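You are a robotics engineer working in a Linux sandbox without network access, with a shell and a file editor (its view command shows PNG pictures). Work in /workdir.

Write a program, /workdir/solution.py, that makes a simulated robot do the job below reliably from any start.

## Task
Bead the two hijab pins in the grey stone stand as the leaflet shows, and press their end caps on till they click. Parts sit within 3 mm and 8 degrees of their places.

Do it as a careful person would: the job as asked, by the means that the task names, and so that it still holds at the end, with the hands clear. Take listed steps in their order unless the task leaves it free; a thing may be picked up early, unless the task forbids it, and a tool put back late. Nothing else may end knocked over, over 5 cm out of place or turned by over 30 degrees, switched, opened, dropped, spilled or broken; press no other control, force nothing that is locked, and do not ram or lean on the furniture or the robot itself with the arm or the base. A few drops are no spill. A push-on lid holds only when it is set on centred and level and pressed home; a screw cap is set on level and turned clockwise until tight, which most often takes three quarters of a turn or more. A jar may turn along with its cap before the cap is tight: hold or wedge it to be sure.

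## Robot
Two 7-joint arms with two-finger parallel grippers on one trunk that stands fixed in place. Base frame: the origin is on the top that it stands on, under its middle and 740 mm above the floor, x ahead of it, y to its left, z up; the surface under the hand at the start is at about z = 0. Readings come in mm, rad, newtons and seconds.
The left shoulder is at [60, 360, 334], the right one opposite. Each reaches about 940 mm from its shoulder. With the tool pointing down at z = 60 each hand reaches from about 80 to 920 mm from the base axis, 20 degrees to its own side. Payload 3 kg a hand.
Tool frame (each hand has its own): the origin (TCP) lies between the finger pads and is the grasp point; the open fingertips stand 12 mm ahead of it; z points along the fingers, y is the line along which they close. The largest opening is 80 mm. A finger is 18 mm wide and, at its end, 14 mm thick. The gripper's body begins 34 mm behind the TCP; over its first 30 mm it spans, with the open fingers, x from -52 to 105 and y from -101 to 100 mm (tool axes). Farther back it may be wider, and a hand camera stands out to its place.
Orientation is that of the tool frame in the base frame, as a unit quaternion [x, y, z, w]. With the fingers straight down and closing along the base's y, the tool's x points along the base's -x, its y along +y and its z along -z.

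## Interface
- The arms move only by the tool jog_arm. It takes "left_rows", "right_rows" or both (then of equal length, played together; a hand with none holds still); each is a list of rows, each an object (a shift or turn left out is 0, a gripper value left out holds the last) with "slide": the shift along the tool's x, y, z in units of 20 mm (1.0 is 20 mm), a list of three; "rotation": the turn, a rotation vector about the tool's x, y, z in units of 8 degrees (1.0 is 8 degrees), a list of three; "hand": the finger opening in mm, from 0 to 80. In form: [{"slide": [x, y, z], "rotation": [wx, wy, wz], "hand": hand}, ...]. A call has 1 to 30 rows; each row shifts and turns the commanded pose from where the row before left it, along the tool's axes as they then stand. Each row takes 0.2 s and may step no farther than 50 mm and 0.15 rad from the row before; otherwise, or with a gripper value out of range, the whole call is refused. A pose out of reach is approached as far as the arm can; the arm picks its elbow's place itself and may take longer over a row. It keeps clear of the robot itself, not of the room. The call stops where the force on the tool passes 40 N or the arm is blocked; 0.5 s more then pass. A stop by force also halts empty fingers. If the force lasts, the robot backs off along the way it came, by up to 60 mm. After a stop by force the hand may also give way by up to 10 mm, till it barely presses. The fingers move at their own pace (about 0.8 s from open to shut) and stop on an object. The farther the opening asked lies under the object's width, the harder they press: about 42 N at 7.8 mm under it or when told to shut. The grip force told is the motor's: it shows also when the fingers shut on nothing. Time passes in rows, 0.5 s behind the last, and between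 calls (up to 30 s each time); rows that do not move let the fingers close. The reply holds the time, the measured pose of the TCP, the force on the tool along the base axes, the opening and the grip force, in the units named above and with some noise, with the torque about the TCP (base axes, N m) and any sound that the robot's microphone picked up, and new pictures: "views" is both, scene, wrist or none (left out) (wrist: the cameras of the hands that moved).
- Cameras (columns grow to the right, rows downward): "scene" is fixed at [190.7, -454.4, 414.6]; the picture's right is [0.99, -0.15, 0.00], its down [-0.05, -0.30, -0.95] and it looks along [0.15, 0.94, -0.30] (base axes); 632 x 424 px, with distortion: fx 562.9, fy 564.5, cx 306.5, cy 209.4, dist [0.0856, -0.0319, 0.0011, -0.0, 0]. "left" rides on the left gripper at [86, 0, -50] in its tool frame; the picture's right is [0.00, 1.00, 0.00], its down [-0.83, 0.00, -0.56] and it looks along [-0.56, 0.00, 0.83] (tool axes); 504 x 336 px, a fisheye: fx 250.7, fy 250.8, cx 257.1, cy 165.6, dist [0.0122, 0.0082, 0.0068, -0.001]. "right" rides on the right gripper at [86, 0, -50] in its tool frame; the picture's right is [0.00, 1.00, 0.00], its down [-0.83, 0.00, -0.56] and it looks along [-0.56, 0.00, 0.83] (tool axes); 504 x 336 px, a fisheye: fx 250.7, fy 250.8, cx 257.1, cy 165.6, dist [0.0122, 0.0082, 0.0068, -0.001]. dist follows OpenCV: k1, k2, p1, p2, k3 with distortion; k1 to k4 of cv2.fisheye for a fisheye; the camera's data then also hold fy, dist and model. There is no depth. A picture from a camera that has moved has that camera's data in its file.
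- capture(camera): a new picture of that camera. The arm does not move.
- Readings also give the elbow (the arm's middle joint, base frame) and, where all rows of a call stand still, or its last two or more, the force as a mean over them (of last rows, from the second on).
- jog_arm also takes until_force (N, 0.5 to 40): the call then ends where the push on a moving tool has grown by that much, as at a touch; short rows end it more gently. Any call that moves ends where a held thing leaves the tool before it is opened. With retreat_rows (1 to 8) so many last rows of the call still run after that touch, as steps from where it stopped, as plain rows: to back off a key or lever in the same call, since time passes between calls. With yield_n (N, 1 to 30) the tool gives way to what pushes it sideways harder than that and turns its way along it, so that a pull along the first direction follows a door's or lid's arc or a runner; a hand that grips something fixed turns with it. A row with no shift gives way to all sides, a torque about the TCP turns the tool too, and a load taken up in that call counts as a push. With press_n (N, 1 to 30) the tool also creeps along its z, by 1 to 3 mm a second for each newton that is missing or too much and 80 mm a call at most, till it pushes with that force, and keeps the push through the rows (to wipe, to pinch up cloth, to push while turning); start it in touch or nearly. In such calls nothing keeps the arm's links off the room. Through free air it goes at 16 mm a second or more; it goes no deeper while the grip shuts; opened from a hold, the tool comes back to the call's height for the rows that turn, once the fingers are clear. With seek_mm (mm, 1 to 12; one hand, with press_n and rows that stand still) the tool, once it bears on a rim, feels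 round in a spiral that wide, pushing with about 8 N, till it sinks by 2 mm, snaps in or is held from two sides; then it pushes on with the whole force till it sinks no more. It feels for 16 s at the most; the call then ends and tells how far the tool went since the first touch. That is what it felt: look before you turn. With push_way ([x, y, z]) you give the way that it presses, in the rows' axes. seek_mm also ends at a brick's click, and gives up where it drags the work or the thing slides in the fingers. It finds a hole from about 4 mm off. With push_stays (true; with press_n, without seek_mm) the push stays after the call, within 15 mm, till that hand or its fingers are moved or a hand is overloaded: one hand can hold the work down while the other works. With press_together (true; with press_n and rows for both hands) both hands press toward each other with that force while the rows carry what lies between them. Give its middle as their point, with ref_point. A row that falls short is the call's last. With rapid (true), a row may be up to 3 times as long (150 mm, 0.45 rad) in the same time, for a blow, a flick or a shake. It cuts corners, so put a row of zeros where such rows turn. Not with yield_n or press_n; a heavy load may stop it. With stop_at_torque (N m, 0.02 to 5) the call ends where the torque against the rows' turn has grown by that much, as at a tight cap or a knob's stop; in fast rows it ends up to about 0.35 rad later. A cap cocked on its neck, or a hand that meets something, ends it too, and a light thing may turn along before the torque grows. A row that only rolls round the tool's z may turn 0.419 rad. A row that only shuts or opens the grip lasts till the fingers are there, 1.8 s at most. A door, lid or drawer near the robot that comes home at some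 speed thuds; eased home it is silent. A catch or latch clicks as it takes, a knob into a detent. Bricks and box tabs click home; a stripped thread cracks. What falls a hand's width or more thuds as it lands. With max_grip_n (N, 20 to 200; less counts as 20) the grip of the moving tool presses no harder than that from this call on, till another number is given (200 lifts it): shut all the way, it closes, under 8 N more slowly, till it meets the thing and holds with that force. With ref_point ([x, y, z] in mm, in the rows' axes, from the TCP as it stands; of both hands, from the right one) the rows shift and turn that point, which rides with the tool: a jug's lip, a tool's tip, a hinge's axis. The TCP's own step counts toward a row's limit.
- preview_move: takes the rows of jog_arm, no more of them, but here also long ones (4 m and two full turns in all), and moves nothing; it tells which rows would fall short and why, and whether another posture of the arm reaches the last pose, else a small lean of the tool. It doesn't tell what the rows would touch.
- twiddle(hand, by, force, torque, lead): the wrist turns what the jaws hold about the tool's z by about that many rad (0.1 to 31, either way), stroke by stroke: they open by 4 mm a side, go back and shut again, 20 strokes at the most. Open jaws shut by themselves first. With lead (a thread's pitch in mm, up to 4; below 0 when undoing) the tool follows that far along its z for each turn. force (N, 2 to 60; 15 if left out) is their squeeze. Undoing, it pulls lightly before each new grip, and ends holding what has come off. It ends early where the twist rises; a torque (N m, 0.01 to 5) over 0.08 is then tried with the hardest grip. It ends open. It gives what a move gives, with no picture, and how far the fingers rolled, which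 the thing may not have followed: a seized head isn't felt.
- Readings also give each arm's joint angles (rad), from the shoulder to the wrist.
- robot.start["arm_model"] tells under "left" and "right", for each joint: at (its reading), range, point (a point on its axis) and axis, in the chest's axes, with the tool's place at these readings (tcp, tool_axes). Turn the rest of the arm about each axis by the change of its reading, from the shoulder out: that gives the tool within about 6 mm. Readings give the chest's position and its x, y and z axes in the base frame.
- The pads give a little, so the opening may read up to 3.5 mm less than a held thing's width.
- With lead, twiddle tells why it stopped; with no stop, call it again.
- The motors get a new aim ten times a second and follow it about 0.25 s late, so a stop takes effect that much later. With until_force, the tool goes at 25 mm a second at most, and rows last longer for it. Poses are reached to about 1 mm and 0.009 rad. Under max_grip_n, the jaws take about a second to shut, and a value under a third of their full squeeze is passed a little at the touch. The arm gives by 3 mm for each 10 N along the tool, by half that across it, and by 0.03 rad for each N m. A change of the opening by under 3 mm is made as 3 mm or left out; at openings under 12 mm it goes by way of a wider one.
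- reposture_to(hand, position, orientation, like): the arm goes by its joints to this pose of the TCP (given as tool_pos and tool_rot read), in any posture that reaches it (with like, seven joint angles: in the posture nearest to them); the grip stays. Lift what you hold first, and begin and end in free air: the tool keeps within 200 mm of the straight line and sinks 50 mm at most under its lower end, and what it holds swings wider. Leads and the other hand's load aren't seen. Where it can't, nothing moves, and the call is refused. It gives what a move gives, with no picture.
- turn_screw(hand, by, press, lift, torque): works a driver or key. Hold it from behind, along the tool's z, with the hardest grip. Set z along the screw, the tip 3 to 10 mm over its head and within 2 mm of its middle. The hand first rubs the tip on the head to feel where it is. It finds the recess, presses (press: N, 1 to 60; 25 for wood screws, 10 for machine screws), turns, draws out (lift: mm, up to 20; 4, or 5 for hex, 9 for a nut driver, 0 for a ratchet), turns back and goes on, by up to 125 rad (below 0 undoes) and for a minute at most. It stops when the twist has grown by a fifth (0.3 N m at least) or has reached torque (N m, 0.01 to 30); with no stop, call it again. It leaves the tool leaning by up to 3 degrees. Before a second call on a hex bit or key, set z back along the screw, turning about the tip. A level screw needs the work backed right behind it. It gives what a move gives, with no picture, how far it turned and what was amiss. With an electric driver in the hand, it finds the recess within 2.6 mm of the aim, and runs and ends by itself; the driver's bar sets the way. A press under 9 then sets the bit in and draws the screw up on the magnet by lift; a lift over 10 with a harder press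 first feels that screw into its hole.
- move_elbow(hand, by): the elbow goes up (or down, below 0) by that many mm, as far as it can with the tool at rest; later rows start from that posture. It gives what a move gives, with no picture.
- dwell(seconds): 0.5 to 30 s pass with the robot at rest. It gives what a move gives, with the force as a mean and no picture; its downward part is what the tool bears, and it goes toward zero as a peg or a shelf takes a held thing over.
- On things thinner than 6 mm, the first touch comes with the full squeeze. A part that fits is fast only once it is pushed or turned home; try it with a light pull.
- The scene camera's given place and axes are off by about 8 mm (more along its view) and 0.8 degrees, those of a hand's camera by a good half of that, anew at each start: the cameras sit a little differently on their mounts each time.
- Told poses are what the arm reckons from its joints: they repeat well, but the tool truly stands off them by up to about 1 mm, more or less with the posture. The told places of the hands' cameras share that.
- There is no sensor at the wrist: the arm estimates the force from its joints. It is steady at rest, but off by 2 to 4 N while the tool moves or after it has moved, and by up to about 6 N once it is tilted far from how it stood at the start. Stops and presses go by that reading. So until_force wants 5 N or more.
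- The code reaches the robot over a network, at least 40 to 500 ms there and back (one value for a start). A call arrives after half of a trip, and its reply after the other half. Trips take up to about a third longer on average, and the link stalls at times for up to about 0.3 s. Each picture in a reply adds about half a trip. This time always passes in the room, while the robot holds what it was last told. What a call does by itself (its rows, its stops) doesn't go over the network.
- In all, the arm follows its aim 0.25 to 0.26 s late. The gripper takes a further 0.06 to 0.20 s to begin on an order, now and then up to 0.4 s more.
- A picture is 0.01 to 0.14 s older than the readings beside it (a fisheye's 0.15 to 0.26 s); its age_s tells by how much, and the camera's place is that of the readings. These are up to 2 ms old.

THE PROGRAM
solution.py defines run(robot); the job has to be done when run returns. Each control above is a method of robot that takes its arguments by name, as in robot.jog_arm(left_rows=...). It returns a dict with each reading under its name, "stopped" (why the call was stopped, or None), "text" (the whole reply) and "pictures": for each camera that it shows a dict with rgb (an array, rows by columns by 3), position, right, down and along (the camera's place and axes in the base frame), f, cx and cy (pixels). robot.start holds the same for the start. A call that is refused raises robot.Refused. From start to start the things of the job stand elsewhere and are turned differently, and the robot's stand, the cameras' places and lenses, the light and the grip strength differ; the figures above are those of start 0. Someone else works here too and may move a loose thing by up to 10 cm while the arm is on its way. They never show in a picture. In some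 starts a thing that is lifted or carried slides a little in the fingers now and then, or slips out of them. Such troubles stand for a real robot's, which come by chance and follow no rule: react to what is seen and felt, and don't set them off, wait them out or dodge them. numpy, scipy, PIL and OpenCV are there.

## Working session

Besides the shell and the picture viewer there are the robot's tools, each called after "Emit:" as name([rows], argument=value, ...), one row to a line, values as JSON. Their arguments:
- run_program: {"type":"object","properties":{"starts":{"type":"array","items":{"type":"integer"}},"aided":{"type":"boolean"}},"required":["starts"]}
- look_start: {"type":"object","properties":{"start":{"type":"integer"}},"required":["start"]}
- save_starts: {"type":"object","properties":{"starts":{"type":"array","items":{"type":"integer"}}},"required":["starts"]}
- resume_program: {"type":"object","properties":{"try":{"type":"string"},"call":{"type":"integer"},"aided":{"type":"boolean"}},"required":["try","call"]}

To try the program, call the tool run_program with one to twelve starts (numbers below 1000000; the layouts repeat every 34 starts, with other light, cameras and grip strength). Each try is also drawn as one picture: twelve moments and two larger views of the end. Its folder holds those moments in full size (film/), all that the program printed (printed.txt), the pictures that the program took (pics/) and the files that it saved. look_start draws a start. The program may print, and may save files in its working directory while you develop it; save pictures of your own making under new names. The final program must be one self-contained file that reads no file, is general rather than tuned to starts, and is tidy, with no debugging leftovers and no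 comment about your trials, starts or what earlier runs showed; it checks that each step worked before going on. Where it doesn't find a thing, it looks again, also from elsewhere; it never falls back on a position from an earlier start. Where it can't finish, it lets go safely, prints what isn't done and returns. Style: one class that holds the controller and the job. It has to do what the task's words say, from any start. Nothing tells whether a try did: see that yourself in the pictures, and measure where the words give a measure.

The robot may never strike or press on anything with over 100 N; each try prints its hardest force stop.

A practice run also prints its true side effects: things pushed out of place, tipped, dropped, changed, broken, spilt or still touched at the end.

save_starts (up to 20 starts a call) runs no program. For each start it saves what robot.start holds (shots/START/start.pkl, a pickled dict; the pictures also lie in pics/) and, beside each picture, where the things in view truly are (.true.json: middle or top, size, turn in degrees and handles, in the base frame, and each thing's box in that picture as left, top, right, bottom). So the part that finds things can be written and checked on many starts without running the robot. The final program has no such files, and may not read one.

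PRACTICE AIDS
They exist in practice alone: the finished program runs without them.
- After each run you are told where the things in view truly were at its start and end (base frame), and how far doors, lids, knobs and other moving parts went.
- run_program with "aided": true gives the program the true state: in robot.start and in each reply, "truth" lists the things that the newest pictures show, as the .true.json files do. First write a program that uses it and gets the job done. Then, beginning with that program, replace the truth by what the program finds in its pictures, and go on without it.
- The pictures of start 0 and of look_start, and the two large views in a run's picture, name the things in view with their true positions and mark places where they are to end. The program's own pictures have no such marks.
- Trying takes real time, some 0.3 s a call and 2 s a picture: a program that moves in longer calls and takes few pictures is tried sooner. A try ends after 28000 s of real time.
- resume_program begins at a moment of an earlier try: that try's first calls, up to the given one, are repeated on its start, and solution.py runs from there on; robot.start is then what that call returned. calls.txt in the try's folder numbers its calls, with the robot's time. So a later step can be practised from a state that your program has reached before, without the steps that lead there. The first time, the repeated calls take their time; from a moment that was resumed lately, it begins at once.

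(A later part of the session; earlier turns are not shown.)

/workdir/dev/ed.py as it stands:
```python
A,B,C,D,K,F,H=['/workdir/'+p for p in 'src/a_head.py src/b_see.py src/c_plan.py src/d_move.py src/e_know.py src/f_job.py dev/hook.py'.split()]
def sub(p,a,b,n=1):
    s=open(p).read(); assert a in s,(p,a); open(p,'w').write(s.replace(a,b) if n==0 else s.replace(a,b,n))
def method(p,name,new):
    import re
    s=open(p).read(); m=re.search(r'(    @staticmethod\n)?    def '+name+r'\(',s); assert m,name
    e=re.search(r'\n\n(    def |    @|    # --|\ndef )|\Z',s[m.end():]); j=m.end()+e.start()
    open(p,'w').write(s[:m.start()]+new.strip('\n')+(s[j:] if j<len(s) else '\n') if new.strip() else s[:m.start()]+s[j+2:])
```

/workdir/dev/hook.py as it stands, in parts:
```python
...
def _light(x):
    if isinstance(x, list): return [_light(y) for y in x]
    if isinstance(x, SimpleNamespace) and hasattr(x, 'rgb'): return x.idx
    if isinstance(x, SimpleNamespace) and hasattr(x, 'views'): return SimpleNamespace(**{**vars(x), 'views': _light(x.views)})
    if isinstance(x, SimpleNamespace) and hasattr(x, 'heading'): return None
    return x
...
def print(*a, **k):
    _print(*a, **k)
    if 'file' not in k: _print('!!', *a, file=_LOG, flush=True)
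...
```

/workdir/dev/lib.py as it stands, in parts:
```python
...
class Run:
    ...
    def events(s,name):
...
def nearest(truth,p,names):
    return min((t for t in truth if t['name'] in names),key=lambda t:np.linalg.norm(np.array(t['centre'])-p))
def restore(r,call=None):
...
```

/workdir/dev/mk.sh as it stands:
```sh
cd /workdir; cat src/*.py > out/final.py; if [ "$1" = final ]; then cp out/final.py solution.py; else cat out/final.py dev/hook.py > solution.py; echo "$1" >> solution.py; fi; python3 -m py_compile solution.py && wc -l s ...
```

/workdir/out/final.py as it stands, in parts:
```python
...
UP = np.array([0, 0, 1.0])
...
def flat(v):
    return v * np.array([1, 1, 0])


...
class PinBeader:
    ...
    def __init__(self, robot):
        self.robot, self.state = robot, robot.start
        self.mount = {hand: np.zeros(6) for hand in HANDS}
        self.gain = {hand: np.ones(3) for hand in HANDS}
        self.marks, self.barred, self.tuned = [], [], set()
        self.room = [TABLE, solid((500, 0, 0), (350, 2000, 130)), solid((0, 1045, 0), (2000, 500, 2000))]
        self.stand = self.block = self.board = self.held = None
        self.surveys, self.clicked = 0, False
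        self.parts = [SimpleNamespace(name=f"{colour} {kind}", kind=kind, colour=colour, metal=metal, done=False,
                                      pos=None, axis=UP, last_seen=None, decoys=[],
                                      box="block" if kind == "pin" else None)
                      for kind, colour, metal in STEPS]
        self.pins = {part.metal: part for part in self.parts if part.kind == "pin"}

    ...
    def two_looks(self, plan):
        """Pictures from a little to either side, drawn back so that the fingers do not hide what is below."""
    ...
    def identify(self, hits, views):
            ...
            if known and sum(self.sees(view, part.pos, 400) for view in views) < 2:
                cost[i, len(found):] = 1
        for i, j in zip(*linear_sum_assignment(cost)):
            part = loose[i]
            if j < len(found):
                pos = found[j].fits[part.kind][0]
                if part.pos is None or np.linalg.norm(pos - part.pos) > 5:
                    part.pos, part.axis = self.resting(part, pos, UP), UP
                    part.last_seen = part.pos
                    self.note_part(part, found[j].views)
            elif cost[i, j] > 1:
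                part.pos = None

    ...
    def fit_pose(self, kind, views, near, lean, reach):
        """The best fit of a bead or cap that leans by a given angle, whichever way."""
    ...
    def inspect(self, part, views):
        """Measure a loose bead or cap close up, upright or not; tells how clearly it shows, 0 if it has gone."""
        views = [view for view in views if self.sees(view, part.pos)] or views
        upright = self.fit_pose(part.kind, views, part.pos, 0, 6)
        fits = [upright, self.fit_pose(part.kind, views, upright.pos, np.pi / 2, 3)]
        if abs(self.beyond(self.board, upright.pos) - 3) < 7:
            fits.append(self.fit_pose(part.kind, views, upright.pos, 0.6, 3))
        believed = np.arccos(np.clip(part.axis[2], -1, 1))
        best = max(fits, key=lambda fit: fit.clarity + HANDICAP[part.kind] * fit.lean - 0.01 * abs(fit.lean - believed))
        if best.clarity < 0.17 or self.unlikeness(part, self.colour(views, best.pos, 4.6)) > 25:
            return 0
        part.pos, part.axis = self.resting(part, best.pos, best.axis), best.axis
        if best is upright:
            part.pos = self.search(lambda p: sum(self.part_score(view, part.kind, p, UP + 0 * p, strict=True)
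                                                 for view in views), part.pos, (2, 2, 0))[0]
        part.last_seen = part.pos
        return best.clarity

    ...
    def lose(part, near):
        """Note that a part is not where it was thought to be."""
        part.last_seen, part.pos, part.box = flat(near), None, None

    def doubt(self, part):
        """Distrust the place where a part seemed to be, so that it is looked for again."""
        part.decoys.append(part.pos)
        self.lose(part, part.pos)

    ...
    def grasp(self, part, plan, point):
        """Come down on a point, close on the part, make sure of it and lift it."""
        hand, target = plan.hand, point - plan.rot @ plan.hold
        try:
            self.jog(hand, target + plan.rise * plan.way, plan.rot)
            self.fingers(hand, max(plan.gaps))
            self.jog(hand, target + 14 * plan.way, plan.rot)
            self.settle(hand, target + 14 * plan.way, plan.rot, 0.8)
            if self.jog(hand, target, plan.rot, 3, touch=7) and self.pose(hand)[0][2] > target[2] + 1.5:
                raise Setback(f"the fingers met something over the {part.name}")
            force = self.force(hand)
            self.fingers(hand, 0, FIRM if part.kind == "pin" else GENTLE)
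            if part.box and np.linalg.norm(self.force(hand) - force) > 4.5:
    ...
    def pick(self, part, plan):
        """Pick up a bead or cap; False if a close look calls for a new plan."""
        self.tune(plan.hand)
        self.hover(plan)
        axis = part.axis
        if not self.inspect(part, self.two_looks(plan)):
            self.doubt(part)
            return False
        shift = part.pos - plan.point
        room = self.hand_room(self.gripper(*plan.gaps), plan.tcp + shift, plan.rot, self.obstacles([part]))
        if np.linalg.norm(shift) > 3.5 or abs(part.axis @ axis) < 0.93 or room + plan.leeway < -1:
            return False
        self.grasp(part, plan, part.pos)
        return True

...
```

Emit:
run_program(starts=[222,223,224,225], aided=true)

```text
start 222: the program ran to its end; ended at 766 s after 454 calls; force stops 0; side effects: none; picture: runs/047_start222/film.png
truly, at the start (base frame, mm): pin stand middle [143.0, 202.0, 26.0], turned 144.0 degrees; hijab pin middle [253.0, 123.0, 55.0], turned -86.0 degrees; bead middle [358.0, 186.0, 5.0], turned 129.0 degrees; bead middle [432.0, 464.0, 5.0], turned 72.0 degrees; bead middle [464.0, 409.0, 5.0], turned -79.0 degrees; bead middle [316.0, 52.0, 5.0], turned 45.0 degrees; hijab pin middle [301.0, 126.0, 50.0], turned -86.0 degrees; bead middle [291.0, 324.0, 5.0], turned -80.0 degrees; bead middle [411.0, 271.0, 10.0], turned 95.0 degrees; bead middle [364.0, 428.0, 5.0], turned -18.0 degrees; end cap middle [195.0, 314.0, 7.0], turned -128.0 degrees; end cap middle [308.0, 376.0, 7.0], turned 69.0 degrees; leaflet middle [644.0, 258.0, 133.0], turned -90.0 degrees; rolled hijab middle [387.0, -50.0, 46.0], turned -115.0 degrees; long divider middle [494.0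, -195.0, 35.0], turned -90.0 degrees; long divider middle [459.0, -195.0, 35.0], turned -90.0 degrees
truly, at the end (base frame, mm): pin stand middle [144.0, 203.0, 26.0], turned 142.0 degrees; hijab pin middle [166.0, 186.0, 57.0], turned 120.0 degrees; bead middle [165.0, 186.0, 66.0], turned 66.0 degrees; bead middle [432.0, 464.0, 5.0], turned 72.0 degrees; bead middle [464.0, 409.0, 5.0], turned -79.0 degrees; bead middle [165.0, 186.0, 76.0], turned -45.0 degrees; hijab pin middle [122.0, 221.0, 52.0], turned 155.0 degrees; bead middle [123.0, 221.0, 66.0], turned -174.0 degrees; bead middle [109.0, 217.0, 57.0], turned 6.0 degrees; bead middle [364.0, 428.0, 5.0], turned -18.0 degrees; end cap middle [195.0, 314.0, 7.0], turned -128.0 degrees; end cap middle [308.0, 376.0, 7.0], turned 69.0 degrees; rolled hijab middle [307.0, -130.0, 46.0], turned -23.0 degrees; rolled hijab middle [387.0, -130.0, 46.0], turned 44.0 degrees; rolled hijab middle [227.0, -130.0, 46.0], turned -90.0 degrees; rolled hijab middle [307.0, -50.0, 46.0], turned 178.0 degrees
Setback: the fingers did not close rightly on the white bead.
Setback: the pink bead slipped from the fingers.
Setback: the fingers met something over the pink bead.
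Setback: the fingers met something over the pink bead.
Setback: the fingers did not close rightly on the pink bead.
Setback: no hand can get at the pink bead.
Setback: no hand can get at the pink bead.
Setback: the fingers met something over the pink bead.
Not done: pink bead on the silver pin, red bead on the gold pin, black bead on the silver pin, white bead on the gold pin, gold cap, silver cap.
cpu 192

start 223: the program ran to its end; ended at 2236 s after 1204 calls; force stops 0; side effects: none; picture: runs/047_start223/film.png
truly, at the start (base frame, mm): pin stand middle [253.0, 336.0, 26.0], turned 172.0 degrees; hijab pin middle [216.0, 118.0, 55.0], turned -53.0 degrees; bead middle [155.0, 440.0, 5.0], turned -14.0 degrees; bead middle [321.0, 395.0, 5.0], turned 4.0 degrees; bead middle [388.0, 470.0, 5.0], turned -17.0 degrees; bead middle [463.0, 309.0, 10.0], turned -122.0 degrees; hijab pin middle [254.0, 147.0, 50.0], turned -53.0 degrees; bead middle [511.0, 184.0, 5.0], turned 76.0 degrees; bead middle [363.0, 406.0, 5.0], turned -33.0 degrees; bead middle [512.0, 233.0, 5.0], turned 65.0 degrees; end cap middle [167.0, 369.0, 7.0], turned -56.0 degrees; end cap middle [411.0, 405.0, 7.0], turned -68.0 degrees; leaflet middle [640.0, 260.0, 133.0], turned -88.0 degrees; rolled hijab middle [387.0, -50.0, 46.0], turned -115.0 degrees; bead board middle [423.0, 201.0, 3.0], turned -85.0 degrees; rolled hijab middle [387.0, -130.0, 46.0], turned 44.0 degrees
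truly, at the end (base frame, mm): pin stand middle [254.0, 336.0, 26.0], turned 171.0 degrees; hijab pin middle [282.0, 332.0, 57.0], turned 114.0 degrees; bead middle [282.0, 332.0, 66.0], turned -51.0 degrees; bead middle [281.0, 331.0, 96.0], turned 2.0 degrees; bead middle [282.0, 331.0, 86.0], turned -159.0 degrees; bead middle [282.0, 331.0, 76.0], turned -158.0 degrees; hijab pin middle [227.0, 340.0, 52.0], turned 71.0 degrees; bead middle [227.0, 341.0, 66.0], turned -107.0 degrees; bead middle [227.0, 340.0, 76.0], turned 27.0 degrees; bead middle [227.0, 340.0, 86.0], turned -152.0 degrees; end cap middle [282.0, 332.0, 109.0], turned 127.0 degrees; end cap middle [153.0, 367.0, 6.0], turned -122.0 degrees; rolled hijab middle [307.0, -130.0, 46.0], turned -23.0 degrees; rolled hijab middle [387.0, -130.0, 46.0], turned 44.0 degrees; rolled hijab middle [227.0, -130.0, 46.0], turned -90.0 degrees; rolled hijab middle [307.0, -50.0, 46.0], turned 178.0 degrees
Setback: the white bead slipped from the fingers.
Setback: the pink bead slipped from the fingers.
Setback: the red bead slipped from the fingers.
Setback: the white bead slipped from the fingers.
Setback: the gold cap slipped from the fingers.
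Setback: the silver cap slipped from the fingers.
Setback: no hand can get at the silver cap.
Setback: no hand can get at the silver cap.
Setback: no hand can get at the silver cap.
Setback: no hand can get at the silver cap.
Setback: no hand can get at the silver cap.
Setback: no hand can get at the silver cap.
Not done: silver cap.
cpu 463

start 224: the program ran to its end; ended at 1160 s after 839 calls; force stops 0; side effects: none; picture: runs/047_start224/film.png
truly, at the start (base frame, mm): pin stand middle [280.0, 381.0, 26.0], turned -101.0 degrees; hijab pin middle [285.0, 146.0, 55.0], turned -66.0 degrees; bead middle [409.0, 425.0, 10.0], turned -169.0 degrees; bead middle [477.0, 382.0, 10.0], turned -12.0 degrees; bead middle [428.0, 163.0, 5.0], turned 86.0 degrees; bead middle [502.0, 122.0, 5.0], turned -120.0 degrees; hijab pin middle [329.0, 165.0, 50.0], turned -66.0 degrees; bead middle [350.0, 391.0, 5.0], turned -175.0 degrees; bead middle [491.0, 178.0, 5.0], turned 64.0 degrees; bead middle [358.0, 293.0, 5.0], turned -116.0 degrees; end cap middle [369.0, 536.0, 7.0], turned 146.0 degrees; end cap middle [509.0, 515.0, 7.0], turned 8.0 degrees; rolled hijab middle [437.0, 0.0, 46.0], turned -115.0 degrees; rolled hijab middle [437.0, -80.0, 46.0], turned 44.0 degrees; rolled hijab middle [357.0, 0.0, 46.0], turned 178.0 degrees; long divider middle [509.0, -145.0, 35.0], turned -90.0 degrees
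truly, at the end (base frame, mm): pin stand middle [281.0, 379.0, 26.0], turned -101.0 degrees; hijab pin middle [287.0, 407.0, 57.0], turned 74.0 degrees; bead middle [287.0, 408.0, 66.0], turned -86.0 degrees; bead middle [286.0, 407.0, 76.0], turned 128.0 degrees; bead middle [287.0, 407.0, 86.0], turned 41.0 degrees; bead middle [287.0, 407.0, 96.0], turned -164.0 degrees; hijab pin middle [276.0, 352.0, 52.0], turned -162.0 degrees; bead middle [276.0, 353.0, 66.0], turned 124.0 degrees; bead middle [275.0, 353.0, 76.0], turned 6.0 degrees; bead middle [276.0, 352.0, 86.0], turned 65.0 degrees; end cap middle [287.0, 407.0, 109.0], turned 51.0 degrees; end cap middle [276.0, 352.0, 99.0], turned 73.0 degrees; rolled hijab middle [357.0, -80.0, 46.0], turned -23.0 degrees; rolled hijab middle [277.0, -80.0, 46.0], turned -90.0 degrees; rolled hijab middle [437.0, -80.0, 46.0], turned 44.0 degrees; bamboo organiser middle [336.0, -270.0, 32.0], turned -90.0 degrees
Setback: the green bead slipped from the fingers.
Setback: the white bead slipped from the fingers.
Setback: the red bead slipped from the fingers.
Setback: the black bead slipped from the fingers.
Setback: the gold cap slipped from the fingers.
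Setback: the silver cap slipped from the fingers.
Both pins are beaded and capped.
cpu 143

start 225: the program ran to its end; ended at 1777 s after 1093 calls; force stops 0; side effects: none; picture: runs/047_start225/film.png
truly, at the start (base frame, mm): pin stand middle [303.0, 420.0, 26.0], turned -81.0 degrees; hijab pin middle [203.0, 153.0, 55.0], turned -67.0 degrees; bead middle [398.0, 66.0, 5.0], turned 11.0 degrees; bead middle [526.0, 362.0, 10.0], turned -75.0 degrees; bead middle [375.0, 162.0, 5.0], turned -171.0 degrees; bead middle [538.0, 194.0, 10.0], turned -70.0 degrees; hijab pin middle [247.0, 172.0, 50.0], turned -67.0 degrees; bead middle [472.0, 409.0, 5.0], turned -58.0 degrees; bead middle [570.0, 267.0, 5.0], turned 36.0 degrees; bead middle [427.0, 354.0, 10.0], turned -87.0 degrees; end cap middle [315.0, 253.0, 7.0], turned 7.0 degrees; end cap middle [312.0, 318.0, 7.0], turned 103.0 degrees; leaflet middle [691.0, 270.0, 133.0], turned -90.0 degrees; rolled hijab middle [437.0, -50.0, 46.0], turned -115.0 degrees; rolled hijab middle [357.0, -50.0, 46.0], turned 178.0 degrees; bead board middle [481.0, 267.0, 3.0], turned -90.0 degrees
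truly, at the end (base frame, mm): pin stand middle [303.0, 420.0, 26.0], turned -81.0 degrees; bead middle [298.0, 447.0, 66.0], turned -141.0 degrees; bead middle [299.0, 447.0, 96.0], turned -17.0 degrees; bead middle [299.0, 448.0, 86.0], turned 18.0 degrees; bead middle [298.0, 447.0, 76.0], turned -177.0 degrees; bead middle [307.0, 392.0, 66.0], turned -75.0 degrees; bead middle [308.0, 392.0, 76.0], turned 151.0 degrees; bead middle [308.0, 393.0, 86.0], turned -137.0 degrees; end cap middle [299.0, 448.0, 109.0], turned -63.0 degrees; end cap middle [308.0, 393.0, 99.0], turned 146.0 degrees; rolled hijab middle [357.0, -130.0, 46.0], turned -23.0 degrees; rolled hijab middle [277.0, -130.0, 46.0], turned -90.0 degrees; rolled hijab middle [437.0, -130.0, 46.0], turned 44.0 degrees; rolled hijab middle [357.0, -50.0, 46.0], turned 178.0 degrees; rolled hijab middle [277.0, -50.0, 46.0], turned 111.0 degrees; rolled hijab middle [437.0, -50.0, 46.0], turned -115.0 degrees
Setback: the green bead slipped from the fingers.
Setback: the white bead slipped from the fingers.
Setback: the right arm did not get through.
Setback: the right hand fell short of its aim.
Setback: the pink bead slipped from the fingers.
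Setback: the white bead slipped from the fingers.
Setback: the gold cap slipped from the fingers.
Setback: the silver cap slipped from the fingers.
Setback: the silver cap could not be picked up.
Setback: the silver cap did not go on.
Setback: the silver cap could not be picked up.
Both pins are beaded and capped.
cpu 132
```

```bash
cd /workdir; grep -B14 -A6 'did not close rightly on the white' runs/047_start222/log.txt | cut -c1-170; echo; grep -B12 -A3 'did not get through\|fell short' runs/047_start225/log.txt | cut -c1-200
```

```text
[203 305s] > tune right
[203 305s] > hover <r t15 h110 c3.5 p[316.  51.   5.] y0>
    .204 rep r [172.4 193.3 198.5] F [-0.8, 0.2, 0.4] g 23.8 
    .205 rep r [315.   50.3  56.5] F [-0.7, 1.6, 2.3] g 23.8 
    .206 jog r [340.3  44.8  56. ] F [1.4, -0.9, 1.4] g 23.8 
    .209 jog r [306.6  46.6  57. ] F [3.8, 0.5, 0.4] g 23.8 
[211]   inspect <white bead [317.2  51.4   5. ] > -> 0.72  TRUE [316.0, 52.0, 5.0] tilt 0
[211 315s] > grasp <white bead [317.2  51.4   5. ] > <r t15 h110 c3.5 p[316.  51.   5.] y0> [317.21  51.44   5.  ]
    .212 jog r [316.6  51.7  57.7] F [0.1, -0.6, 3.1] g 23.8 
    .213 jog r [317.2  51.7  28.8] F [0.5, 0.0, 2.7] g 23.8 
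    .214 jog r [316.8  51.8  15.1] F [0.7, 0.7, 1.6] g 23.8 7
    .215 jog r [316.9  51.6  15. ] F [1.0, -2.0, 1.1] g 0.0 
    .216 jog r [316.9  51.6  15. ] F [1.1, -1.7, 1.0] g 24.2 
    .217 jog r [317.5  51.6  45.3] F [2.0, -0.7, 0.9] g 24.2 
!! Setback: the fingers did not close rightly on the white bead.
    .218 jog r [317.8  51.6  90.2] F [0.3, -0.9, 0.6] g 24.2 15
[218 326s] > fit_part <white bead [317.2  51.4   5. ] >
[218 326s] > pick <white bead [317.2  51.4   5. ] > <r t15 h80 c4.0 p[317.  51.   5.] y0>
[218 326s] > tune right
[218 326s] > hover <r t15 h80 c4.0 p[317.  51.   5.] y0>
    .219 rep r [316.5  50.9 137.6] F [-1.4, -0.8, 1.7] g 24.2 

    .302 rep r [311.7 396.8 154.9] F [1.4, 2.5, 0.5] g 24.1 
    .303 rep r [284.  402.5 163.1] F [0.6, 0.5, -0.1] g 24.1 
[305]   inspect <white bead [303.3 424.   57. ] > -> 0.93  TRUE [303.0, 424.0, 57.0] tilt 0
[305 527s] > relay <white bead [303.3 424.   57. ] > (<r t25 h70 c0.8 p[298. 447.  87.] y0> <l t25 h140 c1.1 p[298. 447.  87.] y0> <r t35 h70 c1.4 p[298. 447.  87.] y0> <l t35 h130 c1.4 p[298. 447.  8
[305 527s] > pick <white bead [303.3 424.   57. ] > <r t10 h80 c3.6 p[303. 424.  57.] y0>
[305 527s] > tune right
[305 527s] > hover <r t10 h80 c3.6 p[303. 424.  57.] y0>
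   REFUSED reposture_to it found no way there; nothing moved
    .306 jog r [302.3 396.9 153.6] F [-0.5, 0.2, 1.6] g 24.1 15
    .307 jog r [316.7 392.2 150.1] F [-0.5, 0.0, 2.2] g 24.1 15
    .308 jog r [329.5 390.  153.9] F [-0.6, -0.3, 2.1] g 24.1 15
    .309 jog r [336.7 390.  164. ] F [0.0, 0.9, 2.2] g 24.1 15
!! Setback: the right arm did not get through.
[309 538s] > fit_part <white bead [303.3 424.   57. ] >
[309 538s] > relay <white bead [303.3 424.   57. ] > (<r t25 h70 c0.8 p[298. 447.  87.] y0> <l t25 h140 c1.1 p[298. 447.  87.] y0> <r t35 h70 c1.4 p[298. 447.  87.] y0> <l t35 h130 c1.4 p[298. 447.  8
[309 538s] > pick <white bead [303.3 424.   57. ] > <r t-10 h260 c4.1 p[303. 424.  57.] y0>
[309 538s] > tune right
[309 538s] > hover <r t-10 h260 c4.1 p[303. 424.  57.] y0>
    .310 rep r [330.7 387.8 169.7] F [0.5, 1.9, 0.9] g 24.1 
   REFUSED reposture_to it found no way there; nothing moved
    .311 jog r [329.6 390.1 176.1] F [0.5, 2.0, 1.8] g 24.1 15
    .312 jog r [328.2 392.  184.4] F [1.5, 1.1, 1.2] g 24.1 15
    .313 jog r [327.9 394.2 191.2] F [-0.4, -0.7, 1.6] g 24.1 15
    .314 jog r [325.6 397.7 200.8] F [1.2, 1.1, 1.2] g 24.1 15
    .315 jog r [323.1 401.3 212.6] F [0.3, 1.1, 0.6] g 24.1 15
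    .316 jog r [321.9 403.3 222. ] F [1.3, 0.8, 1.2] g 24.1 15
    .317 jog r [322.  403.4 221.9] F [1.4, 0.9, 1.2] g 24.1 15 right hand out of reach, approached as far as the arm can: row 1 (row 1: the arm would meet the other arm; sho
    .318 jog r [322.  403.4 221.9] F [1.3, 1.0, 0.9] g 24.1 15 right hand out of reach, approached as far as the arm can: row 1 (row 1: the arm would meet the other arm; sho
!! Setback: the right hand fell short of its aim.
[318 553s] > fit_part <white bead [303.3 424.   57. ] >
[318 553s] > relay <white bead [303.3 424.   57. ] > (<r t25 h70 c0.8 p[298. 447.  87.] y0> <l t25 h140 c1.1 p[298. 447.  87.] y0> <l t35 h130 c1.4 p[298. 447.  87.] y0> <r t35 h70 c1.5 p[298. 447.  8
[318 553s] > pick <white bead [303.3 424.   57. ] > <r t-10 h295 c4.1 p[303. 424.  57.] y0>
```

```bash
cd /workdir; grep -v '^    \.\|hover\|tune\|calibrate' runs/047_start225/log.txt | awk '/TEST DROP silver cap/,0' | cut -c1-150 | grep 'inspect\|!!\|grasp\|set_down\|put_aside\|in_hand'; echo;  grep -v '^    \.\|hover\|tune\|calibrate' runs/047_start223/log.txt | awk '/TEST DROP silver cap/,0' | cut -c1-110 | head -30
```

```text
!! Setback: the silver cap slipped from the fingers.
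[643]   inspect <silver cap [328.8 378.   58. ] > -> 0  TRUE [307.0, 392.0, 66.0] tilt 0
[643]   inspect <silver cap [319.4 464.3  58.3] [-1.   -0.02  0.  ]> -> 0.23  TRUE [298.0, 447.0, 66.0] tilt 0
[663]   inspect <silver cap [200.9 391.2   6.3] [ 0.93 -0.36  0.  ]> -> 0.32  TRUE [206.0, 390.0, 6.0] tilt 90
[670]   inspect <silver cap [208.8 387.5   7.2] > -> 0.32  TRUE [206.0, 390.0, 6.0] tilt 90
[677]   inspect <silver cap [202.5 390.2   6.3] [-1.   0.1  0. ]> -> 0.36  TRUE [206.0, 390.0, 6.0] tilt 90
[684]   inspect <silver cap [202.3 390.3   6.3] [-0.99  0.13  0.  ]> -> 0.39  TRUE [206.0, 390.0, 6.0] tilt 90
[684 1138s] > grasp <silver cap [202.3 390.3   6.3] [-0.99  0.13  0.  ]> <r t-22 h345 c15.5 p[203. 390.   6.] y-30> [202.32 390.31   6.3 ]
[690 1151s] > set_down <r t-20 h0 c0.1 p[370. 260.   6.] y-0>
[706]   inspect <silver cap [372.2 258.9   6.3] [0.87 0.5  0.  ]> -> 0.38  TRUE [372.0, 260.0, 6.0] tilt 90
[715]   inspect <silver cap [366.  256.2   6.3] [ 0.87 -0.49  0.  ]> -> 0.32  TRUE [372.0, 260.0, 6.0] tilt 90
[722]   inspect <silver cap [367.1 260.    6.3] [-0.99  0.11  0.  ]> -> 0.38  TRUE [372.0, 260.0, 6.0] tilt 90
[733]   inspect <silver cap [368.8 259.3   6.3] [-1.    0.07  0.  ]> -> 0.32  TRUE [372.0, 260.0, 6.0] tilt 90
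[733 1225s] > grasp <silver cap [368.8 259.3   6.3] [-1.    0.07  0.  ]> <r t-29 h165 c3.0 p[367. 260.   6.] y0> [368.82 259.3    6.3 ]
[741 1237s] > set_down <r t50 h110 c0.9 p[370. 260.  14.] y0>
[757]   inspect <silver cap [375.4 243.2   7.2] > -> 0.46  TRUE [375.0, 245.0, 6.0] tilt 90
[764]   inspect <silver cap [374.9 244.7   6.3] [-0.33  0.95  0.  ]> -> 0.44  TRUE [375.0, 245.0, 6.0] tilt 90
!! Setback: the silver cap could not be picked up.
[774]   inspect <silver cap [374.8 244.6   7.2] > -> 0.36  TRUE [375.0, 245.0, 6.0] tilt 90
[781]   inspect <silver cap [374.9 244.3   7.2] > -> 0.28  TRUE [375.0, 245.0, 6.0] tilt 90
[781 1300s] > grasp <silver cap [374.9 244.3   7.2] > <r t25 h270 c0.6 p[375. 245.   7.] y0> [374.93 244.34   7.2 ]
[797]   in_hand (<v> <v>) -> [-3.41 -0.23  8.45]  was [-4.19 -0.    8.08] [ 0.43  0.   -0.9 ] world [305.89 365.13 135.5 ] TRUE [306.0, 365.0, 135.0] 
[902 1462s] > put_aside 0
[902 1462s] > set_down <r t25 h180 c0.1 p[370. 260.   7.] y-0>
!! Setback: the silver cap did not go on.
[915]   inspect <silver cap [370.1 259.1   6.3] [ 1.   -0.03  0.  ]> -> 0.48  TRUE [369.0, 260.0, 6.0] tilt 90
[924]   inspect <silver cap [364.  260.1   6.3] [-1.    0.03  0.  ]> -> 0.33  TRUE [369.0, 260.0, 6.0] tilt 90
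[936]   inspect <silver cap [370.5 259.2   6.3] [ 0.99 -0.12  0.  ]> -> 0.26  TRUE [369.0, 260.0, 6.0] tilt 90
[947]   inspect <silver cap [363.7 260.8   6.3] [-1.  0.  0.]> -> 0.35  TRUE [369.0, 260.0, 6.0] tilt 90
[958]   inspect <silver cap [368.6 263.2   6.3] [-0.16  0.99  0.  ]> -> 0.28  TRUE [369.0, 260.0, 6.0] tilt 90
[966]   inspect <silver cap [370.3 258.4   6.3] [0.91 0.41 0.  ]> -> 0.27  TRUE [369.0, 260.0, 6.0] tilt 90
[974]   inspect <silver cap [364.5 257.8   6.3] [ 0.98 -0.21  0.  ]> -> 0.34  TRUE [369.0, 260.0, 6.0] tilt 90
[981]   inspect <silver cap [363.9 260.4   6.3] [-1.    0.08  0.  ]> -> 0.36  TRUE [369.0, 260.0, 6.0] tilt 90
[981 1594s] > grasp <silver cap [363.9 260.4   6.3] [-1.    0.08  0.  ]> <r t-22 h355 c1.7 p[364. 258.   6.] y0> [363.94 260.38   6.3 ]
[987 1604s] > set_down <r t50 h110 c1.0 p[370. 260.  13.] y0>
[1004]   inspect <silver cap [374.4 250.2   6.3] [-0.81  0.58  0.  ]> -> 0.37  TRUE [375.0, 249.0, 6.0] tilt 90
[1013]   inspect <silver cap [372.9 251.1   7.2] > -> 0.25  TRUE [375.0, 249.0, 6.0] tilt 90
!! Setback: the silver cap could not be picked up.
[1023]   inspect <silver cap [375.5 248.9   6.3] [ 0.24 -0.97  0.  ]> -> 0.43  TRUE [375.0, 249.0, 6.0] tilt 90
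[1030]   inspect <silver cap [374.4 251.    7.2] > -> 0.35  TRUE [375.0, 249.0, 6.0] tilt 90
[1037]   inspect <silver cap [374.4 248.4   6.3] [ 0.29 -0.96  0.  ]> -> 0.46  TRUE [375.0, 249.0, 6.0] tilt 90
[1044]   inspect <silver cap [375.1 248.9   6.3] [ 0.28 -0.96  0.  ]> -> 0.36  TRUE [375.0, 249.0, 6.0] tilt 90
[1044 1697s] > grasp <silver cap [375.1 248.9   6.3] [ 0.28 -0.96  0.  ]> <l t52 h115 c1.6 p[374. 248.   6.] y0> [375.1  248.87   6.3 ]
[1049 1705s] > set_down <l t-20 h340 c0.3 p[370. 260.  10.] y0>
[1066]   inspect <silver cap [372.3 259.7   7.2] > -> 0.37  TRUE [372.0, 260.0, 7.0] tilt 0
[1066 1735s] > grasp <silver cap [372.3 259.7   7.2] > <l t35 h160 c0.7 p[370. 260.   7.] y0> [372.35 259.72   7.2 ]
[1080]   in_hand (<v> <v>) -> [-5.73  0.23  8.68]  was [-6.18 -0.    8.37] [ 0.57 -0.   -0.82] world [302.52 362.86 134.2 ] TRUE [303.0, 362.0, 134.0]
!! Both pins are beaded and capped.
!! cpu 132

TEST DROP silver cap 0 [223. 341. 145.]
!! Setback: the silver cap slipped from the fingers.
[744 1304s] > fit_part <silver cap None >
[744 1304s] > has_landed <silver cap None >
[751 1315s] > hunt <silver cap None >
[751 1315s] > hunt_on <box [251.7 337.    0. ] 171.5 s0.75> <silver cap None > 0.30
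[767]   inspect <silver cap [281.8 351.5  58.3] [0.6 0.8 0. ]> -> 0.18  TRUE [282.0, 332.0, 66.0] tilt 0
[767]   inspect <silver cap [309.6 347.   58.3] [ 0.8 -0.6  0. ]> -> 0.17  TRUE [282.0, 332.0, 66.0] tilt 0
[767]   inspect <silver cap [280.8 362.   58. ] > -> 0  TRUE [282.0, 332.0, 66.0] tilt 0
[767]   inspect <silver cap [212.8 362.   58. ] > -> 0  TRUE [227.0, 341.0, 66.0] tilt 0
[781 1367s] > relay <silver cap [147.8 368.4   7.2] > (<r t25 h200 c0.9 p[224. 341.  98.] y0> <r t35 h140 c1.6
!! Setback: no hand can get at the silver cap.
[781 1367s] > fit_part <silver cap None >
[781 1367s] > has_landed <silver cap None >
[781 1367s] > hunt <silver cap None >
[784 1382s] > survey
[817]   survey -> None <gold pin [279.4 332.8  52. ] > <silver pin [224.1 341.1  52. ] > <green bead [279.4 33
[817 1434s] > relay <silver cap [150.1 369.4   7.2] > (<r t25 h200 c0.9 p[224. 341.  98.] y0> <r t35 h140 c1.4
!! Setback: no hand can get at the silver cap.
[817 1434s] > fit_part <silver cap None >
[817 1434s] > has_landed <silver cap None >
[817 1434s] > hunt <silver cap None >
[817 1434s] > hunt_on <box [251.7 337.    0. ] 171.5 s0.75> <silver cap None > 0.30
[834]   inspect <silver cap [224.  320.4  58. ] > -> 0  TRUE [227.0, 341.0, 66.0] tilt 0
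[834]   inspect <silver cap [227.2 370.   58. ] > -> 0  TRUE [227.0, 341.0, 66.0] tilt 0
[834 1486s] > hunt_on <box [234.8 132.4   0. ] 37.1 s0.88> <silver cap None > 0.30
[848]   inspect <silver cap [214.4 114.5  56.3] [-0.77 -0.64  0.  ]> -> 0.36  TRUE [227.0, 341.0, 66.0] tilt 0
[848]   inspect <silver cap [257.7 146.3  56.3] [ 0.58 -0.81  0.  ]> -> 0.37  TRUE [282.0, 332.0, 66.0] tilt 0
[848]   inspect <silver cap [283.6 138.8  56. ] > -> 0  TRUE [282.0, 332.0, 66.0] tilt 0
[848]   inspect <silver cap [272.  169.2  56. ] > -> 0  TRUE [282.0, 332.0, 66.0] tilt 0
```

```bash
cd /workdir/dev; cat > t_acc.py <<'E'
from lib import *
import copy
for name,lo,hi in (('047_start225',660,1050),('043_start221',900,1030)):
    r=Run(name); b=r.b; restore(r,lo); acc=[]; last=None
    for call,a,res,truth in r.events('inspect'):
        if not lo<=call<=hi: continue
        part,views=a
        t=nearest(truth,part.pos,('end cap',)); key=(t['centre'],t.get('turn'))
        if key!=last: acc=[]; print('---',{k:v for k,v in t.items() if k not in('box','size','name')})
        last=key; acc+=views
        p=copy.copy(part); c=b.inspect(p,views); q=copy.copy(p); c2=b.inspect(q,acc)
        print(call,p.pos,p.axis,round(c,2),' | ',len(acc),q.pos,q.axis,round(c2,2),flush=True)
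E
OMP_NUM_THREADS=1 timeout 550 python3 t_acc.py
```

```text
--- {'centre': [206.0, 390.0, 6.0], 'yaw': -96.0, 'tilt': 90, 'foot_top_z': [-2.0, 14.0]}
663 [200.88 391.19   6.3 ] [ 0.93 -0.36  0.  ] 0.32  |  2 [204.28 389.8    6.3 ] [ 0.93 -0.36  0.  ] 0.32
670 [208.84 387.49   7.2 ] [0. 0. 1.] 0.32  |  4 [208.57 387.14   7.2 ] [0. 0. 1.] 0.27
677 [202.51 390.18   6.3 ] [-1.   0.1  0. ] 0.36  |  6 [205.5 389.3   6.3] [ 0.93 -0.36  0.  ] 0.31
684 [202.32 390.31   6.3 ] [-0.99  0.13  0.  ] 0.39  |  8 [202.04 390.36   6.3 ] [-1.    0.09  0.  ] 0.34
--- {'centre': [372.0, 260.0, 6.0], 'yaw': 90.0, 'tilt': 90, 'foot_top_z': [-2.0, 14.0]}
706 [372.24 258.86   6.3 ] [0.87 0.5  0.  ] 0.38  |  2 [372.47 260.59   6.3 ] [ 0.87 -0.49  0.  ] 0.37
715 [365.98 256.2    6.3 ] [ 0.87 -0.49  0.  ] 0.32  |  4 [371.67 259.89   6.3 ] [1.   0.02 0.  ] 0.29
722 [367.1  259.98   6.3 ] [-0.99  0.11  0.  ] 0.38  |  6 [371.44 259.75   6.3 ] [1.   0.01 0.  ] 0.29
733 [368.82 259.3    6.3 ] [-1.    0.07  0.  ] 0.32  |  8 [370.96 259.76   6.3 ] [1.   0.03 0.  ] 0.26
--- {'centre': [375.0, 245.0, 6.0], 'yaw': 18.0, 'tilt': 90, 'foot_top_z': [-2.0, 14.0]}
757 [375.41 243.24   7.2 ] [0. 0. 1.] 0.46  |  2 [375.27 243.23   7.2 ] [0. 0. 1.] 0.46
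764 [374.89 244.72   6.3 ] [-0.33  0.95  0.  ] 0.44  |  4 [374.58 244.87   6.3 ] [-0.33  0.95  0.  ] 0.44
774 [374.78 244.65   7.2 ] [0. 0. 1.] 0.36  |  6 [375.18 243.61   7.2 ] [0. 0. 1.] 0.39
781 [374.93 244.34   7.2 ] [0. 0. 1.] 0.28  |  8 [375.11 243.95   7.2 ] [0. 0. 1.] 0.36
--- {'centre': [369.0, 260.0, 6.0], 'yaw': -90.0, 'tilt': 90, 'foot_top_z': [-2.0, 14.0]}
915 [370.05 259.13   6.3 ] [ 1.   -0.03  0.  ] 0.48  |  2 [370.07 259.14   6.3 ] [ 1.   -0.03  0.  ] 0.47
924 [363.97 260.13   6.3 ] [-1.    0.03  0.  ] 0.33  |  4 [369.76 259.95   6.3 ] [1.   0.07 0.  ] 0.38
936 [370.51 259.2    6.3 ] [ 0.99 -0.12  0.  ] 0.26  |  6 [370.1  259.41   6.3 ] [ 1.   -0.07  0.  ] 0.33
947 [363.67 260.85   6.3 ] [-1.  0.  0.] 0.35  |  8 [370.15 259.63   6.3 ] [ 1.   -0.06  0.  ] 0.3
958 [368.65 263.25   6.3 ] [-0.16  0.99  0.  ] 0.28  |  10 [369.96 259.2    6.3 ] [ 0.99 -0.14  0.  ] 0.28
966 [370.32 258.39   6.3 ] [0.91 0.41 0.  ] 0.27  |  12 [369.88 260.14   6.3 ] [ 1.   -0.04  0.  ] 0.28
974 [364.46 257.8    6.3 ] [ 0.98 -0.21  0.  ] 0.34  |  14 [369.91 260.24   6.3 ] [ 1.   -0.02  0.  ] 0.27
981 [363.94 260.38   6.3 ] [-1.    0.08  0.  ] 0.36  |  16 [369.8  260.19   6.3 ] [ 1.   -0.04  0.  ] 0.28
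--- {'centre': [375.0, 249.0, 6.0], 'yaw': 18.0, 'tilt': 90, 'foot_top_z': [-2.0, 14.0]}
1004 [374.39 250.19   6.3 ] [-0.81  0.58  0.  ] 0.37  |  2 [374.77 248.69   6.3 ] [ 0.29 -0.96  0.  ] 0.45
1013 [372.93 251.08   7.2 ] [0. 0. 1.] 0.25  |  4 [374.9  248.49   6.3 ] [ 0.22 -0.98  0.  ] 0.33
1023 [375.52 248.95   6.3 ] [ 0.24 -0.97  0.  ] 0.43  |  6 [374.62 248.53   6.3 ] [ 0.16 -0.99  0.  ] 0.34
1030 [374.4  250.98   7.2 ] [0. 0. 1.] 0.35  |  8 [374.51 250.7    7.2 ] [0. 0. 1.] 0.3
1037 [374.42 248.43   6.3 ] [ 0.29 -0.96  0.  ] 0.46  |  10 [374.57 248.67   6.3 ] [ 0.17 -0.99  0.  ] 0.33
1044 [375.1  248.87   6.3 ] [ 0.28 -0.96  0.  ] 0.36  |  12 [374.46 250.62   7.2 ] [0. 0. 1.] 0.31
--- {'centre': [167.0, 238.0, 6.0], 'yaw': 117.0, 'tilt': 90, 'foot_top_z': [-2.0, 14.0]}
909 [167.82 237.64   6.3 ] [0.9  0.43 0.  ] 0.34  |  2 [167.81 237.67   6.3 ] [0.9  0.43 0.  ] 0.34
918 [160.51 238.5    6.3 ] [-0.9  -0.44  0.  ] 0.48  |  4 [167.83 237.8    6.3 ] [0.93 0.37 0.  ] 0.39
928 [167.69 237.56   6.3 ] [0.92 0.4  0.  ] 0.33  |  6 [167.8  237.67   6.3 ] [0.92 0.4  0.  ] 0.36
938 [165.58 238.6    6.3 ] [0.87 0.49 0.  ] 0.52  |  8 [167.62 237.82   6.3 ] [0.93 0.37 0.  ] 0.38
949 [163.4  237.79   6.3 ] [-0.97 -0.23  0.  ] 0.44  |  10 [167.54 237.89   6.3 ] [0.91 0.41 0.  ] 0.38
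--- {'centre': [167.0, 237.0, 6.0], 'yaw': 117.0, 'tilt': 90, 'foot_top_z': [-2.0, 14.0]}
966 [167.06 236.88   6.3 ] [0.86 0.5  0.  ] 0.35  |  2 [166.97 237.04   6.3 ] [0.85 0.52 0.  ] 0.35
978 [164.52 234.29   6.3 ] [0.89 0.46 0.  ] 0.39  |  4 [165.03 235.02   6.3 ] [0.87 0.49 0.  ] 0.25
985 [166.17 237.3    6.3 ] [ 0.95 -0.31  0.  ] 0.33  |  6 [164.14 235.89   6.3 ] [-0.73 -0.68  0.  ] 0.24
997 [167.24 238.13   7.2 ] [0. 0. 1.] 0.25  |  8 [166.29 236.97   6.3 ] [0.93 0.36 0.  ] 0.25
1004 [168.32 237.14   7.2 ] [0. 0. 1.] 0.28  |  10 [167.56 237.27   7.2 ] [0. 0. 1.] 0.2
--- {'centre': [169.0, 240.0, 6.0], 'yaw': 115.0, 'tilt': 90, 'foot_top_z': [-3.0, 16.0]}
1023 [168.87 239.22   7.2 ] [0. 0. 1.] 0.23  |  2 [168.89 239.21   7.2 ] [0. 0. 1.] 0.23
```

```bash
cd /workdir/dev; python3 - <<'E'
from ed import *
sub(A,"pos=None, axis=UP, last_seen=None, decoys=[],","pos=None, axis=UP, last_seen=None, decoys=[], close_ups=[],")
sub(F,'''        axis = part.axis
        if not self.inspect(part, self.two_looks(plan)):
            self.doubt(part)
            return False
''','''        axis, views = part.axis, self.two_looks(plan)
        if not self.inspect(part, views):
            self.doubt(part)
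            return False
        if part.close_ups:
            self.inspect(part, part.close_ups + views)
        part.close_ups = part.close_ups[-6:] + views
''')
sub(F,'''        hand, target = plan.hand, point - plan.rot @ plan.hold
''','''        hand, target = plan.hand, point - plan.rot @ plan.hold
        part.close_ups = []
''')
sub(K,"part.last_seen, part.pos, part.box = flat(near), None, None","part.last_seen, part.pos, part.box, part.close_ups = flat(near), None, None, []")
sub(K,"""                    part.last_seen = part.pos
                    self.note_part""","""                    part.last_seen, part.close_ups = part.pos, []
                    self.note_part""")
sub(K,"self.fit_pose(part.kind, views, upright.pos, np.pi / 2, 3)","self.fit_pose(part.kind, views, upright.pos, np.pi / 2, 4)")
sub(H,"    if isinstance(x, SimpleNamespace) and hasattr(x, 'views'):","    if isinstance(x, SimpleNamespace) and hasattr(x, 'close_ups'): return SimpleNamespace(**{**vars(x), 'close_ups': []})\n    if isinstance(x, SimpleNamespace) and hasattr(x, 'views'):")
E
cd ..; sh dev/mk.sh; cat dev/sum.py
```

```text
1986 solution.py
import sys,glob,re
for d in sorted(glob.glob('/workdir/runs/%s_*'%sys.argv[1])):
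    L=open(d+'/log.txt').read().split('\n'); out=[]; n=None; cur=''
    for l in L:
        m=re.match(r'\[\d+ \d+s\] > (seat_pin|fit_part) <(\w+) (\w)',l)
        if m: cur=m[2][:3]+m[3]; out.append(' '+cur)
        elif '> lower_onto' in l: m=re.search(r'<(\w) t(-?\d+)',l); out.append(f':{m[1]}{m[2]}'); n=0
        elif n is not None and re.search(r'g [\d.]+ 5 stopped',l): out.append('x')
        elif '> relay' in l: out.append('R')
        elif '> hunt' in l: out.append('H')
        elif l.startswith('!! Setback'): out.append('!'); n=None
        elif '> press_cap' in l: n=None
        elif 'REFUSED' in l: out.append('f')
        if 'snap' in l: out.append('S'+re.search(r', ([-\d.]+)\] g',l)[1].split('.')[0])
        if re.search(r'g [\d.]+ 8',l): n=None
        if 'thud' in l: out.append('T')
        if 'leant' in l or 'blocked' in l or 'passed its limit' in l: out.append('#')
    print(d.split('/')[-1],''.join(out))
```

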